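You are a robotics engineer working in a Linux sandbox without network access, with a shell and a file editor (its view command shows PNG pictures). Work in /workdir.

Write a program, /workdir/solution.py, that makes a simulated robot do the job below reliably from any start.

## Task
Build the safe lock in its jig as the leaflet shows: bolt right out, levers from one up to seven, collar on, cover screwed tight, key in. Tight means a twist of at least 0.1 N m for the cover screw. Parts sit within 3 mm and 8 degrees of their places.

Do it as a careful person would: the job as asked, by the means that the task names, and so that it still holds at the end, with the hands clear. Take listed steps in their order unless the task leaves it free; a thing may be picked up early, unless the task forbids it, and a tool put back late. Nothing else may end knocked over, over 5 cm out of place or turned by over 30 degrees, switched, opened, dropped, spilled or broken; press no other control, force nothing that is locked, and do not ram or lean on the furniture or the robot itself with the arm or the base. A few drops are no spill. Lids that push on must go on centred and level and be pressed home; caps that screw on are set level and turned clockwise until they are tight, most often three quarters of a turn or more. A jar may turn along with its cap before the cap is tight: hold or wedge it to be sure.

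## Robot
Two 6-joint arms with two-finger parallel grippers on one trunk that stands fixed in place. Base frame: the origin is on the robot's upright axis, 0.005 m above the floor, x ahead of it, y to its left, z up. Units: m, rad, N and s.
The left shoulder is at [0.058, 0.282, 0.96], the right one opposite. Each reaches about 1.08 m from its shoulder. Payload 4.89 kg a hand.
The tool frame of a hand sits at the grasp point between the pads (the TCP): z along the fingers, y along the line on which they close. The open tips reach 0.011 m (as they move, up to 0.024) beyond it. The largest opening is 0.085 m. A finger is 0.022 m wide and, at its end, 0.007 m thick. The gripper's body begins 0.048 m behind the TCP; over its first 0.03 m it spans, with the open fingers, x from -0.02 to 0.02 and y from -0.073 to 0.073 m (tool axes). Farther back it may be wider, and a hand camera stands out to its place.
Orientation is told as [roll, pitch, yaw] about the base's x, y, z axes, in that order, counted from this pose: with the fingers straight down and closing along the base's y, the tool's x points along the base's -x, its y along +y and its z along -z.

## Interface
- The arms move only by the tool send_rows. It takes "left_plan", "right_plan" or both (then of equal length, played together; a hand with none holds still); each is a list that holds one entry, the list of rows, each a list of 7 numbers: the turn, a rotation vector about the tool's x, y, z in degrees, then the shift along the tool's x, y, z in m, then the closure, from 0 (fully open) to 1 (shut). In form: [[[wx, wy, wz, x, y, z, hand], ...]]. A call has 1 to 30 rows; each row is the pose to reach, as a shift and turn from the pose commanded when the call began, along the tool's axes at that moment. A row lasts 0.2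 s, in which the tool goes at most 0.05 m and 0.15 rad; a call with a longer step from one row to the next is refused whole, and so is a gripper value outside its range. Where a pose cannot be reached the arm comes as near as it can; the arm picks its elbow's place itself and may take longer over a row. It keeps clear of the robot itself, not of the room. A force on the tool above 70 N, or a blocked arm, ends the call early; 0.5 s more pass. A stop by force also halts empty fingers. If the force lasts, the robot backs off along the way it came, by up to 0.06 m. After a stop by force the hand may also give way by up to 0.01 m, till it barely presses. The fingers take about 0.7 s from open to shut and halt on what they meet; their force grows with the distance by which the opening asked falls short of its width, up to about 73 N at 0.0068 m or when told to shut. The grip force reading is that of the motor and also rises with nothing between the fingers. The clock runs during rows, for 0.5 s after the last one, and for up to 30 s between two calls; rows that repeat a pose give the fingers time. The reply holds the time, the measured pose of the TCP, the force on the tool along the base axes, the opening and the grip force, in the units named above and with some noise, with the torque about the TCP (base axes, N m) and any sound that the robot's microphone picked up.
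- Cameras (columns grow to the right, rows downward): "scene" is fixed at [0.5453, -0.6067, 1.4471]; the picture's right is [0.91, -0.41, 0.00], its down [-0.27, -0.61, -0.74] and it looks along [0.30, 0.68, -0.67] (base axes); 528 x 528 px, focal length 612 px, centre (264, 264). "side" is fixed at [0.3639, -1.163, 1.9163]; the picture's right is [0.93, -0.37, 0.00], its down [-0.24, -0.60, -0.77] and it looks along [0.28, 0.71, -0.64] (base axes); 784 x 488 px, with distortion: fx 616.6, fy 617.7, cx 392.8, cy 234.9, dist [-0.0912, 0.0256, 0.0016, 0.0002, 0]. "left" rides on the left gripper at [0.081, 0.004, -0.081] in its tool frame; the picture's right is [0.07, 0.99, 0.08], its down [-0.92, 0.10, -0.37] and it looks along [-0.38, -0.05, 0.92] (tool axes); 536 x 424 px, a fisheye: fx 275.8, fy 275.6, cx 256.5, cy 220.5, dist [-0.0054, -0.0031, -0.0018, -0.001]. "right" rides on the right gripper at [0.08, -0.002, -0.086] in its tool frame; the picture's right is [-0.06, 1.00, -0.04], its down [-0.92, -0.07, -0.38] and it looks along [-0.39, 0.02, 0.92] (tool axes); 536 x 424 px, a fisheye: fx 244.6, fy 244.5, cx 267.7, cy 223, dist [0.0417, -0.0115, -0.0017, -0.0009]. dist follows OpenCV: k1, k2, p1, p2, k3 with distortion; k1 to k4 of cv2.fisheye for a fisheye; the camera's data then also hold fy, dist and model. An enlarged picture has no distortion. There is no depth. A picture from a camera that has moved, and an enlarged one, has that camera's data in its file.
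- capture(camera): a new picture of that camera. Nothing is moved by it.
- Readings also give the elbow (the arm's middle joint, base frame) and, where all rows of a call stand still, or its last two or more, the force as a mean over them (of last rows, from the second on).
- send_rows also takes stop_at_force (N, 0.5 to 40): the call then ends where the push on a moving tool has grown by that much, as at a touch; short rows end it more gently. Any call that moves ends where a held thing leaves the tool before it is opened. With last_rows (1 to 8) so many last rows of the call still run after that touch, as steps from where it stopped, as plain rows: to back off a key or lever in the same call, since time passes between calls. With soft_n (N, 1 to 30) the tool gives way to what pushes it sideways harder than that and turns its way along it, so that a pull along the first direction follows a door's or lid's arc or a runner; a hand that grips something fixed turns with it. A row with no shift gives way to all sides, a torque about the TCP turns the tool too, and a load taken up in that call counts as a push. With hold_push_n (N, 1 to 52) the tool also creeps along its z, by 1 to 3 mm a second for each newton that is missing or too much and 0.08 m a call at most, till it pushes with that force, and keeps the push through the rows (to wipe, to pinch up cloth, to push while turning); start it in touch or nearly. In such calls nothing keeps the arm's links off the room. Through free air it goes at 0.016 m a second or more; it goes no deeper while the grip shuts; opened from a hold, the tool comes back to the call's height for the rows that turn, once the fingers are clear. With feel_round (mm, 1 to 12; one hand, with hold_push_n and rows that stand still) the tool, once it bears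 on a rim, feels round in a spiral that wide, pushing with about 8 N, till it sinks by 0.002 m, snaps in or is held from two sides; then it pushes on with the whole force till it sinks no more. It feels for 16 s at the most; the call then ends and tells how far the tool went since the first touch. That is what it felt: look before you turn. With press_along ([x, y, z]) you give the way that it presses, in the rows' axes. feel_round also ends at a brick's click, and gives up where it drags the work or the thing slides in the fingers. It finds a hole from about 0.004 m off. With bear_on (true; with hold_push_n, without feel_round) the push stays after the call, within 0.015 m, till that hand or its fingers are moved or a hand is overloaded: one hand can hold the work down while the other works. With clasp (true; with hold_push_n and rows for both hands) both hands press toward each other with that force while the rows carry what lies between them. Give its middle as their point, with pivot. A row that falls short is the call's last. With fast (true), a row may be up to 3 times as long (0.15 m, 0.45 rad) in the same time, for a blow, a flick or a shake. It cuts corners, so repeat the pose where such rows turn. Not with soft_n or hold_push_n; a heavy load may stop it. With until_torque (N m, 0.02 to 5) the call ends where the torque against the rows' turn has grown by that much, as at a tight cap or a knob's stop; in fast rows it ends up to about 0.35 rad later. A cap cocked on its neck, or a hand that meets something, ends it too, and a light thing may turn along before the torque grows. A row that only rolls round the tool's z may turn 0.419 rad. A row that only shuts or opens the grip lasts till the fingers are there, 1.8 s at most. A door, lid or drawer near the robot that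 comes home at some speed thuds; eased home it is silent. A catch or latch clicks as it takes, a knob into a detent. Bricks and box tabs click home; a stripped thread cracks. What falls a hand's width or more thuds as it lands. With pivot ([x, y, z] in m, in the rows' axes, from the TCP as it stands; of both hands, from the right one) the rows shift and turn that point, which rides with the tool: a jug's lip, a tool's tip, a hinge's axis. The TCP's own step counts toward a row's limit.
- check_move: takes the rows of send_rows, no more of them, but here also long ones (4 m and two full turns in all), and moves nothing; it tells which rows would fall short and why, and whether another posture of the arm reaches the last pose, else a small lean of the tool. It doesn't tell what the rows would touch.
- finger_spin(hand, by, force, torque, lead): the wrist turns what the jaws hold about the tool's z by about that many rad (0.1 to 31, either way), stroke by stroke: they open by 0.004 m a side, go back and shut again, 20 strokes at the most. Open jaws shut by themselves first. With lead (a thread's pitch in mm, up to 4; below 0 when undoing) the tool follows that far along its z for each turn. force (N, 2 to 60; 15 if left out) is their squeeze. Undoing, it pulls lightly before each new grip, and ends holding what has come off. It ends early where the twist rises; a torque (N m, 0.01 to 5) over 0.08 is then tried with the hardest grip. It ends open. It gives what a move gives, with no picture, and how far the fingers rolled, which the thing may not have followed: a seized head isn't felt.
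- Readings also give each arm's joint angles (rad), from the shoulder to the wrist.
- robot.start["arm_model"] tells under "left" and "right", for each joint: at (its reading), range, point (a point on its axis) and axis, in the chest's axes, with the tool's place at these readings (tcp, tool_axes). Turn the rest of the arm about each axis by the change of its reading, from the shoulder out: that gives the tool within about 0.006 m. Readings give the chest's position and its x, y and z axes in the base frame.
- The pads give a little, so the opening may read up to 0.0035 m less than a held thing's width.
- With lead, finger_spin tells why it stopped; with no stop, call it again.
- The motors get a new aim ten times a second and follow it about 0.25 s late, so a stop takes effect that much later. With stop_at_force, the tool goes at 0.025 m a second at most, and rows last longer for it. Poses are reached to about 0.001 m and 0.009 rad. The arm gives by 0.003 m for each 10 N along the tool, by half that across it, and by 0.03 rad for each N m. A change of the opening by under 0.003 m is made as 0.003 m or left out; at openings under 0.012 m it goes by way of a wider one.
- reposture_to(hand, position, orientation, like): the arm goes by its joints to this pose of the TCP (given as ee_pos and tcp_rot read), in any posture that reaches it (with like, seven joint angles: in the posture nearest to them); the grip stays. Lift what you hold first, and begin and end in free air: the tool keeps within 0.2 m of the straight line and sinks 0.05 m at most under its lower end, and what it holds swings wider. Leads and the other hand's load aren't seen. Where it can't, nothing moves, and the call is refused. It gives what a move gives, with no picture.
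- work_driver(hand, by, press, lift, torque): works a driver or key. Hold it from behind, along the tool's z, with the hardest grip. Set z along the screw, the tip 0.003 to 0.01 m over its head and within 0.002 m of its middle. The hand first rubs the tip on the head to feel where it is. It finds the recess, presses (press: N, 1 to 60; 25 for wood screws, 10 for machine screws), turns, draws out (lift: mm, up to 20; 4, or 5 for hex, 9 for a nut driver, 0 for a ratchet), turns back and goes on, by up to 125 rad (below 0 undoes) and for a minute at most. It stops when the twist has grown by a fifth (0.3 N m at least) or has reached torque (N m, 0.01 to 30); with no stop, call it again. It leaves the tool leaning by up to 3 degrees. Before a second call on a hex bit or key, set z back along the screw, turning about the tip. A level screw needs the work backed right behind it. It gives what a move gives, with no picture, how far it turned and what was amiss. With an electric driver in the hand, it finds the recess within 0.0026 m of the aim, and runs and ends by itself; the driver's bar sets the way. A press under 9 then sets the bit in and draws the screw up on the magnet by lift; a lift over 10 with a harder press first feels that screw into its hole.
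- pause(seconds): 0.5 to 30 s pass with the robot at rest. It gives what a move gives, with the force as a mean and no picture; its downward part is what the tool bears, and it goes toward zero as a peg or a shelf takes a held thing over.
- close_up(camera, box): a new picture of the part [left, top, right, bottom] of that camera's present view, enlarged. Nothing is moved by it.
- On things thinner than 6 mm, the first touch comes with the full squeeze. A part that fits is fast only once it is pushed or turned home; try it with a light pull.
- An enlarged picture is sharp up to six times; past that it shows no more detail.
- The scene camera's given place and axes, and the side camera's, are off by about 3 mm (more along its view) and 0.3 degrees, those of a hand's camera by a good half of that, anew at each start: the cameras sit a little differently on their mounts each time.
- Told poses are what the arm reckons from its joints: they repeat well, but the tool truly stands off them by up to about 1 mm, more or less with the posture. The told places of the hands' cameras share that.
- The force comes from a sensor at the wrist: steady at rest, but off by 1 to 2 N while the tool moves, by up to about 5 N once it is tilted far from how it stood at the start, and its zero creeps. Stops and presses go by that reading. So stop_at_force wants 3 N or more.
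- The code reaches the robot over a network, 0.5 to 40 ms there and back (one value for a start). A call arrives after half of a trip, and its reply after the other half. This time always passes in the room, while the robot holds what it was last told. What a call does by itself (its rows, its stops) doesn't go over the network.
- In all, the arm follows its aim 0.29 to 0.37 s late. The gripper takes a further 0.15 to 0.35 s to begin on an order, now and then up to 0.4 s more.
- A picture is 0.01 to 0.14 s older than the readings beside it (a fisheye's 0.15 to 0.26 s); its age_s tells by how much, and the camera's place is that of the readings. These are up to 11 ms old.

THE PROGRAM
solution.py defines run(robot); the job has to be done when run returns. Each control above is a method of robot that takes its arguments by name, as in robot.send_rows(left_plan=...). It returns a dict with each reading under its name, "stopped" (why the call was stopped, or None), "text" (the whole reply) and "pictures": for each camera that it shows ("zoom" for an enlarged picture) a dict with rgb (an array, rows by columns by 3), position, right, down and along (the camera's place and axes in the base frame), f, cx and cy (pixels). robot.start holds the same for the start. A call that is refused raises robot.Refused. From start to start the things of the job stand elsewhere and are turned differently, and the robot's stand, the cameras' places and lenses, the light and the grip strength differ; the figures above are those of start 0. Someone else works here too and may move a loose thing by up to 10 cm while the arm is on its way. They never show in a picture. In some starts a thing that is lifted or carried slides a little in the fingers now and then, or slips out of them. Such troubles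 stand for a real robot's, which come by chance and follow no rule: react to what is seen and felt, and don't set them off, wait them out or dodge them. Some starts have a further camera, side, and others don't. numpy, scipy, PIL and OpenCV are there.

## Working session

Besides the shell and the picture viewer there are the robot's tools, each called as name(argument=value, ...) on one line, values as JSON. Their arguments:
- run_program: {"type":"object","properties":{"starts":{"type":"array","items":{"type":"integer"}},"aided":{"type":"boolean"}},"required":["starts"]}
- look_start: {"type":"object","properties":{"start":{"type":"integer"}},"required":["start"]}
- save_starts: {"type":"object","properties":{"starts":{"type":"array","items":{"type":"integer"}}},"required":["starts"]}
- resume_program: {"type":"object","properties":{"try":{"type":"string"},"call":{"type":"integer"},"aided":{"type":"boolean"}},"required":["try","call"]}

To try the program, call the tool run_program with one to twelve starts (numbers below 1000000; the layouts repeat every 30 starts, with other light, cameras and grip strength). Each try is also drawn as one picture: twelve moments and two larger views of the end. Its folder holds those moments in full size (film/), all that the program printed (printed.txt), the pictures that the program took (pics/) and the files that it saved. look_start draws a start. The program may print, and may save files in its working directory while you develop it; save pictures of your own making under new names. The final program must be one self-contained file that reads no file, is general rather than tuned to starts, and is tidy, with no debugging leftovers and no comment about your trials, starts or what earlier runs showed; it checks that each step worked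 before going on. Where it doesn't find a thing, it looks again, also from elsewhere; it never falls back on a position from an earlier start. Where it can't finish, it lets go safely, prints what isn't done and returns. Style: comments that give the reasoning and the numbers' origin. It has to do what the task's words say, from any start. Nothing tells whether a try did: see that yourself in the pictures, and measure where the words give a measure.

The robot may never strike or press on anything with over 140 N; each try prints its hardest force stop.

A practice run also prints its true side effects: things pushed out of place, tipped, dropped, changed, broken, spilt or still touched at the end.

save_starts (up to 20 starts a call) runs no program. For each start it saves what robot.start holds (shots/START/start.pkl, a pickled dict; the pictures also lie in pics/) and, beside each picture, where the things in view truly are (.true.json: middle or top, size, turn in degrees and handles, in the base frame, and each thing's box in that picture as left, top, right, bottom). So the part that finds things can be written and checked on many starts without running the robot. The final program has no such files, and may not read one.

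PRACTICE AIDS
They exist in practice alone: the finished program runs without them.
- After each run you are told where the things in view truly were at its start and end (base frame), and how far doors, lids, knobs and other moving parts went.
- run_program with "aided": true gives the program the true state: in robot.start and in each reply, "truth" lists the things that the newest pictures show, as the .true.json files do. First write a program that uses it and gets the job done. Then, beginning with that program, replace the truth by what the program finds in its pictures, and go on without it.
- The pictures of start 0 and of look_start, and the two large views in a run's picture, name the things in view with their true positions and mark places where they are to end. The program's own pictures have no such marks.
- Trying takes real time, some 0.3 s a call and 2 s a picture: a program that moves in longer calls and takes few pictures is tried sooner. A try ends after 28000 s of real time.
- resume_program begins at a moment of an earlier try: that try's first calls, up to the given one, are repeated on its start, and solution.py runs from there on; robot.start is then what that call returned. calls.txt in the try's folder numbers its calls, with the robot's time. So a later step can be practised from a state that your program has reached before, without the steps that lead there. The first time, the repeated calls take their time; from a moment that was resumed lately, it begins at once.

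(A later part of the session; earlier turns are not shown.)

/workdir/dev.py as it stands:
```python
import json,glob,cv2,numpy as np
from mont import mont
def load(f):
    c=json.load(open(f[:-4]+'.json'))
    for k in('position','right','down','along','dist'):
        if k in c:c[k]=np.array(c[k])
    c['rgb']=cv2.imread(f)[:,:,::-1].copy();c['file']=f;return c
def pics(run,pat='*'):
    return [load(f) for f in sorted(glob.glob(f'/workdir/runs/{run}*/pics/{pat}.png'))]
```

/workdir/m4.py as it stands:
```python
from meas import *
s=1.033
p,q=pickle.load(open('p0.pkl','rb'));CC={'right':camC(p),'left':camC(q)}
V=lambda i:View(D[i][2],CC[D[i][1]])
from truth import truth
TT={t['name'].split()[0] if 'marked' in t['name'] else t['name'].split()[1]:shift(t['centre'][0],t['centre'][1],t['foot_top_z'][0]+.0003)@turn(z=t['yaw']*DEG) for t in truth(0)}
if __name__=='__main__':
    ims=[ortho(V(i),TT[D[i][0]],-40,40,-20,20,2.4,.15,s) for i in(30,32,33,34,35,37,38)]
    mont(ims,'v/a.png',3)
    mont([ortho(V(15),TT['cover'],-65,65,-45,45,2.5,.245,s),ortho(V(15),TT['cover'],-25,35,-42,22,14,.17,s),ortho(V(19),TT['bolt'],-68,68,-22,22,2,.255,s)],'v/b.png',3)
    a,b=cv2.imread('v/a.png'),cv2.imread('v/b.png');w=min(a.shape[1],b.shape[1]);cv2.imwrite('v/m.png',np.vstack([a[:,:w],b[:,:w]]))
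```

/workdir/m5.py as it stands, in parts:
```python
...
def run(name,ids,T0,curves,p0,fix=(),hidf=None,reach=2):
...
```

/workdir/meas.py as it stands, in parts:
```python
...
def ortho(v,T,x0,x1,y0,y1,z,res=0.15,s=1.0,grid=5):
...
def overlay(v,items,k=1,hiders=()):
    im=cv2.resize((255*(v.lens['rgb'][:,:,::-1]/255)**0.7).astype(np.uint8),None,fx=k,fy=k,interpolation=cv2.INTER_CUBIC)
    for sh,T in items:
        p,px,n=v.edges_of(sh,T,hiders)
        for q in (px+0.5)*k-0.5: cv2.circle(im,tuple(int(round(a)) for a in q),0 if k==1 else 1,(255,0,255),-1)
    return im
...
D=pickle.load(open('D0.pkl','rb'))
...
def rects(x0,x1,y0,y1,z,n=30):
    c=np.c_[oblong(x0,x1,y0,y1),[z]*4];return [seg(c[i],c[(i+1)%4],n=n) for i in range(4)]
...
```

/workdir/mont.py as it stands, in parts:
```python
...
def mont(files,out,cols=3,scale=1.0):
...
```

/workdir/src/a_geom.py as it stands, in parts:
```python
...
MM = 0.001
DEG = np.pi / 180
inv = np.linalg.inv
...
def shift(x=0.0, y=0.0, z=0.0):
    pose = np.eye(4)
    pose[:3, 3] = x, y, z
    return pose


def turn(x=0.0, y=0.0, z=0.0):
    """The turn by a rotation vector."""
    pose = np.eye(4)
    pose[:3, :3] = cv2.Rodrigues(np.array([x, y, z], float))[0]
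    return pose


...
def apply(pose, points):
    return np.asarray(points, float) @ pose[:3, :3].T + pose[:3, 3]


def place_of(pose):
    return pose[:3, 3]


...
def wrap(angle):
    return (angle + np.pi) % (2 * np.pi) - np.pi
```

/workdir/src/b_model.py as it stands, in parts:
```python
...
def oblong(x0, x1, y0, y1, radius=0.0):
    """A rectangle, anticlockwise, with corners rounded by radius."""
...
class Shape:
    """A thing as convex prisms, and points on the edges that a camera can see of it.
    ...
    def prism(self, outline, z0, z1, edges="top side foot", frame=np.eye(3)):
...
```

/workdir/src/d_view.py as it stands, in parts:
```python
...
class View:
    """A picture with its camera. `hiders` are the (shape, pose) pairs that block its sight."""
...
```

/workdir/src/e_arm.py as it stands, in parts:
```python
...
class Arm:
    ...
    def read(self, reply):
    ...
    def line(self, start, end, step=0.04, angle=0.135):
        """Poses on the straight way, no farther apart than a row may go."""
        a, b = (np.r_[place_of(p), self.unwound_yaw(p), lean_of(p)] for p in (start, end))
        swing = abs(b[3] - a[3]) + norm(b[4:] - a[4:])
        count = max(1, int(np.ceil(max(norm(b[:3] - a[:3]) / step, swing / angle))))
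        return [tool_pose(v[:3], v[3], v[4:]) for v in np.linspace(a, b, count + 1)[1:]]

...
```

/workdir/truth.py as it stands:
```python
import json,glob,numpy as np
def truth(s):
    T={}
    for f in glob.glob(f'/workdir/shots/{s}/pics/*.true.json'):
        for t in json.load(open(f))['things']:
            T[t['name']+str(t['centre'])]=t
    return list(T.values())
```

View /workdir/v/m.png

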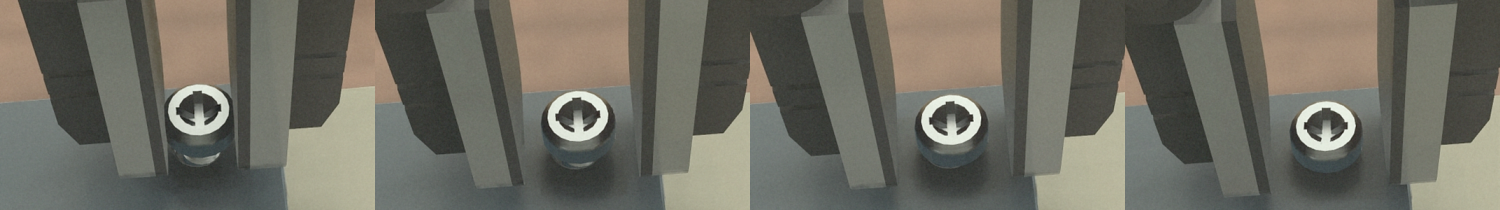

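```bash
cd /workdir
cat > m6.py <<'E'
from m4 import *
E=pickle.load(open('D1.pkl','rb'));W=lambda i:View(E[i][2],CC[E[i][1]])
YZ=np.eye(4);YZ[:3,:3]=np.array([[0,1,0],[0,0,-1],[-1,0,0]]).T
XZ=np.eye(4);XZ[:3,:3]=np.array([[1,0,0],[0,0,-1],[0,1,0]]).T
o=[ortho(W(2),E[2][3]@YZ,-20,80,-45,110,0,.28),ortho(W(4),E[4][3]@XZ,-55,115,-45,135,0,.33),ortho(W(3),E[3][3]@YZ,-10,25,-42,0,0,.08,grid=1),ortho(W(14),E[14][3]@XZ,-20,25,-100,5,0,.19)]
h=max(i.shape[0] for i in o);cv2.imwrite('v/m.png',np.hstack([np.pad(i,((0,h-i.shape[0]),(0,0),(0,0))) for i in o]))
exec(open('m5.py').read().split('def lever')[0].split('\n',1)[1])
run('block',(7,9,11),shift(.9012,-.1958,.7341)@turn(z=-93.3*DEG),lambda p:rects(p['x0'],p['x1'],p['y0'],p['y1'],p['h'],60),dict(x0=-25,x1=121,y0=-29,y1=23,h=22),['x','y','z'],reach=5)
E
python3 m6.py
```

```text
block: x=-0.00 y=0.00 z=0.00 yaw=-0.04 x0=-23.94 x1=119.59 y0=-28.52 y1=23.37 h=25.19 | q 0.86
```

View /workdir/v/m.png

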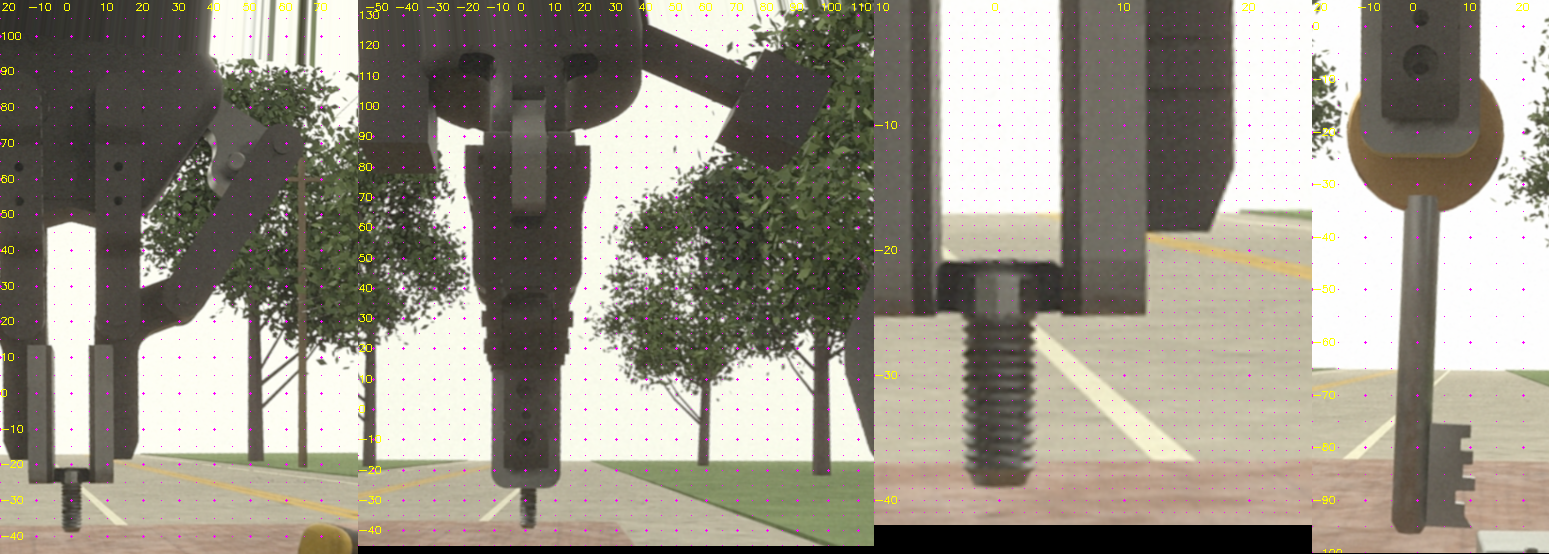

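```bash
cd /workdir; cat > m7.py <<'E'
from m4 import *
z=pics('003','*zoom')
g=lambda a:np.clip((a[:,:,::-1].astype(float)-15)*3.2,0,255).astype(np.uint8)
mont([g(z[20]['rgb'])[100:460],cv2.resize(g(z[11]['rgb'])[340:536,100:400],None,fx=1.8,fy=1.8),g(D[38][2]['rgb'])[60:420],g(D[33][2]['rgb'])[60:420],g(D[30][2]['rgb'])[:360],g(D[36][2]['rgb'])[:360]],'v/m.png',3)
E
python3 m7.py
```

```text
(no output)
```

View /workdir/v/m.png

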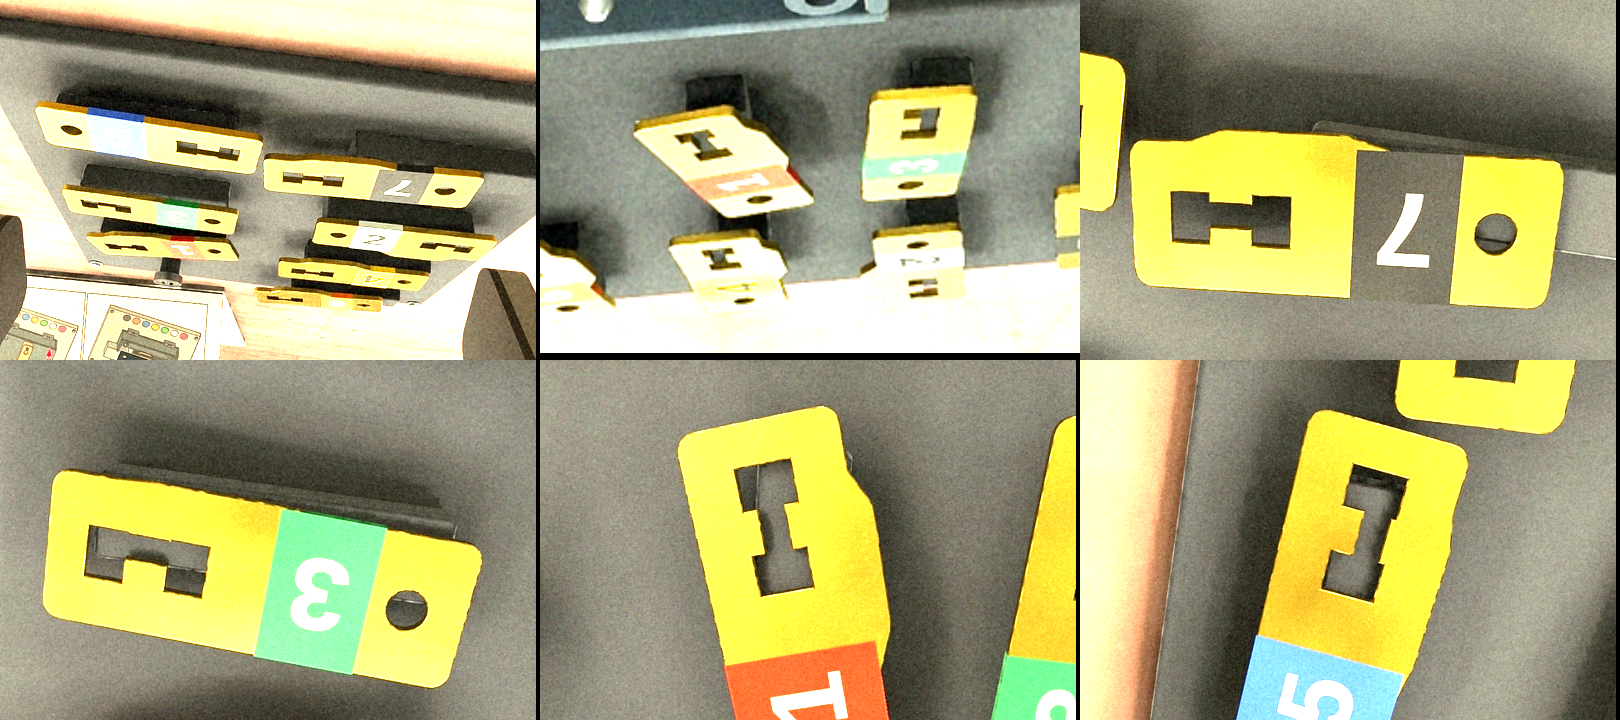

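```bash
cd /workdir; cat > m7.py <<'E'
from m4 import *
from truth import truth
rows=[]
for st in range(20):
    T=truth(st);g=lambda n:[t for t in T if n in t['name']]
    sc=(g('bolt')[0]['size'][0]/.128+g('lock cover')[0]['size'][0]/.120)/2
    c=g('collar')[0];F=inv(shift(*c['centre'])@turn(z=c['yaw']*DEG));b=g('bolt')[0]['foot_top_z'][0]
    sw=sorted(apply(F,t['centre'])[0]*1e3 for t in g('screw'))
    if st in(0,5,10,11,14,17):print('%.3f'%sc,apply(F,g('key')[0]['centre'])[:2]*1e3,np.array(sw),'lev z %.0f key top %.0f'%((c['foot_top_z'][0]-b)*1e3,(g('key')[0]['foot_top_z'][1]-b)*1e3))
    rows+=[np.r_[apply(F,t['centre'])[:2]*1e3/sc,wrap(2*(t['yaw']-c['yaw'])*DEG)/2/DEG] for t in g('marked')]
R=np.array(rows);k=np.c_[np.round(R[:,0]/87),np.round(R[:,1]/55)]
for u in np.unique(k,axis=0):m=(k==u).all(1);print(u,R[m].mean(0),R[m].min(0),R[m].max(0))
exec(open('m5.py').read().split('def lever')[0].split('\n',1)[1])
T0=shift(.8138,.2198,.7341)@turn(z=-93.3*DEG)
D.append(('t','left',load('runs/002_start0/pics/018_left.png')))
z=pics('003','*zoom');D.append(('t','left',z[20]));D.append(('t','right',z[11]))
run('tray',(45,46,42,43,44,36),T0,lambda p:rects(p['x0'],p['x1'],p['y0'],p['y1'],p['h'],200),dict(x0=-103,x1=103,y0=-115,y1=115,h=6),['x','y','z'],reach=4)
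sh=Shape(s,.7)
for x in(-43.3,43.3):
    for y in(-82.2,-27.4,27.4,82.2):sh.prism(oblong(x-27,x+27,y-7.5,y+7.5),6,17.3)
T1=shift(.8975,.17,.7341)@turn(z=-93.3*DEG)@shift(-43.3*s*MM,-82.2*s*MM);print(apply(inv(T0),place_of(T1))*1e3/s)
g=lambda a:np.clip((a.astype(float)-40)*2.5,0,255).astype(np.uint8)
mont([g(overlay(V(i),[(sh,T1)]))[60:420] for i in(46,33,38)],'v/m.png',3)
E
sed -i 's/            k=v.lens\[.f.\]\/norm(a.mean(0)-place_of(v.pose))\*MM;w=max(0.6/            if ok.sum()<3:continue\n&/' meas.py; python3 m7.py
```

```text
1.032 [365.237  24.148] [409.49  454.533 548.758] lev z 18 key top 97
0.988 [367.471  22.111] [410.009 452.197] lev z 18 key top 93
1.040 [364.673  22.241] [570.745] lev z 18 key top 98
0.972 [367.701  25.706] [409.471 451.659 566.612] lev z 18 key top 90
0.976 [367.451  26.982] [410.234 452.409] lev z 18 key top 91
1.040 [365.  25.] [410. 455. 563.] lev z 18 key top 97
[-1. -3.] [ -95.296 -166.11    -0.2  ] [-124.082 -174.56    -9.   ] [ -75.236 -156.24     5.   ]
[-1. -2.] [ -93.175 -112.311   -0.45 ] [-103.639 -120.857  -10.   ] [ -84.599 -102.265   10.   ]
[-1. -1.] [-91.569 -56.521  -0.25 ] [-103.719  -62.66   -11.   ] [-77.407 -49.625  13.   ]
[-1.  0.] [-88.827  -2.132   0.05 ] [-105.236   -6.26   -12.   ] [-64.539   3.379  20.   ]
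[-0. -3.] [  -6.288 -164.67    -0.7  ] [ -21.34  -174.766  -15.   ] [  10.305 -158.148   22.   ]
[-0. -2.] [  -5.615 -112.225   -0.   ] [ -26.449 -123.008  -13.   ] [   8.798 -101.83    21.   ]
[-0. -1.] [ -7.338 -57.489   2.45 ] [-20.243 -64.913 -13.   ] [ 12.08  -50.529  14.   ]
tray: x=0.00 y=0.00 z=0.00 yaw=0.02 x0=-103.66 x1=104.39 y0=-113.36 y1=118.20 h=8.28 | q 0.51
[0.165 1.467 0.   ]
```

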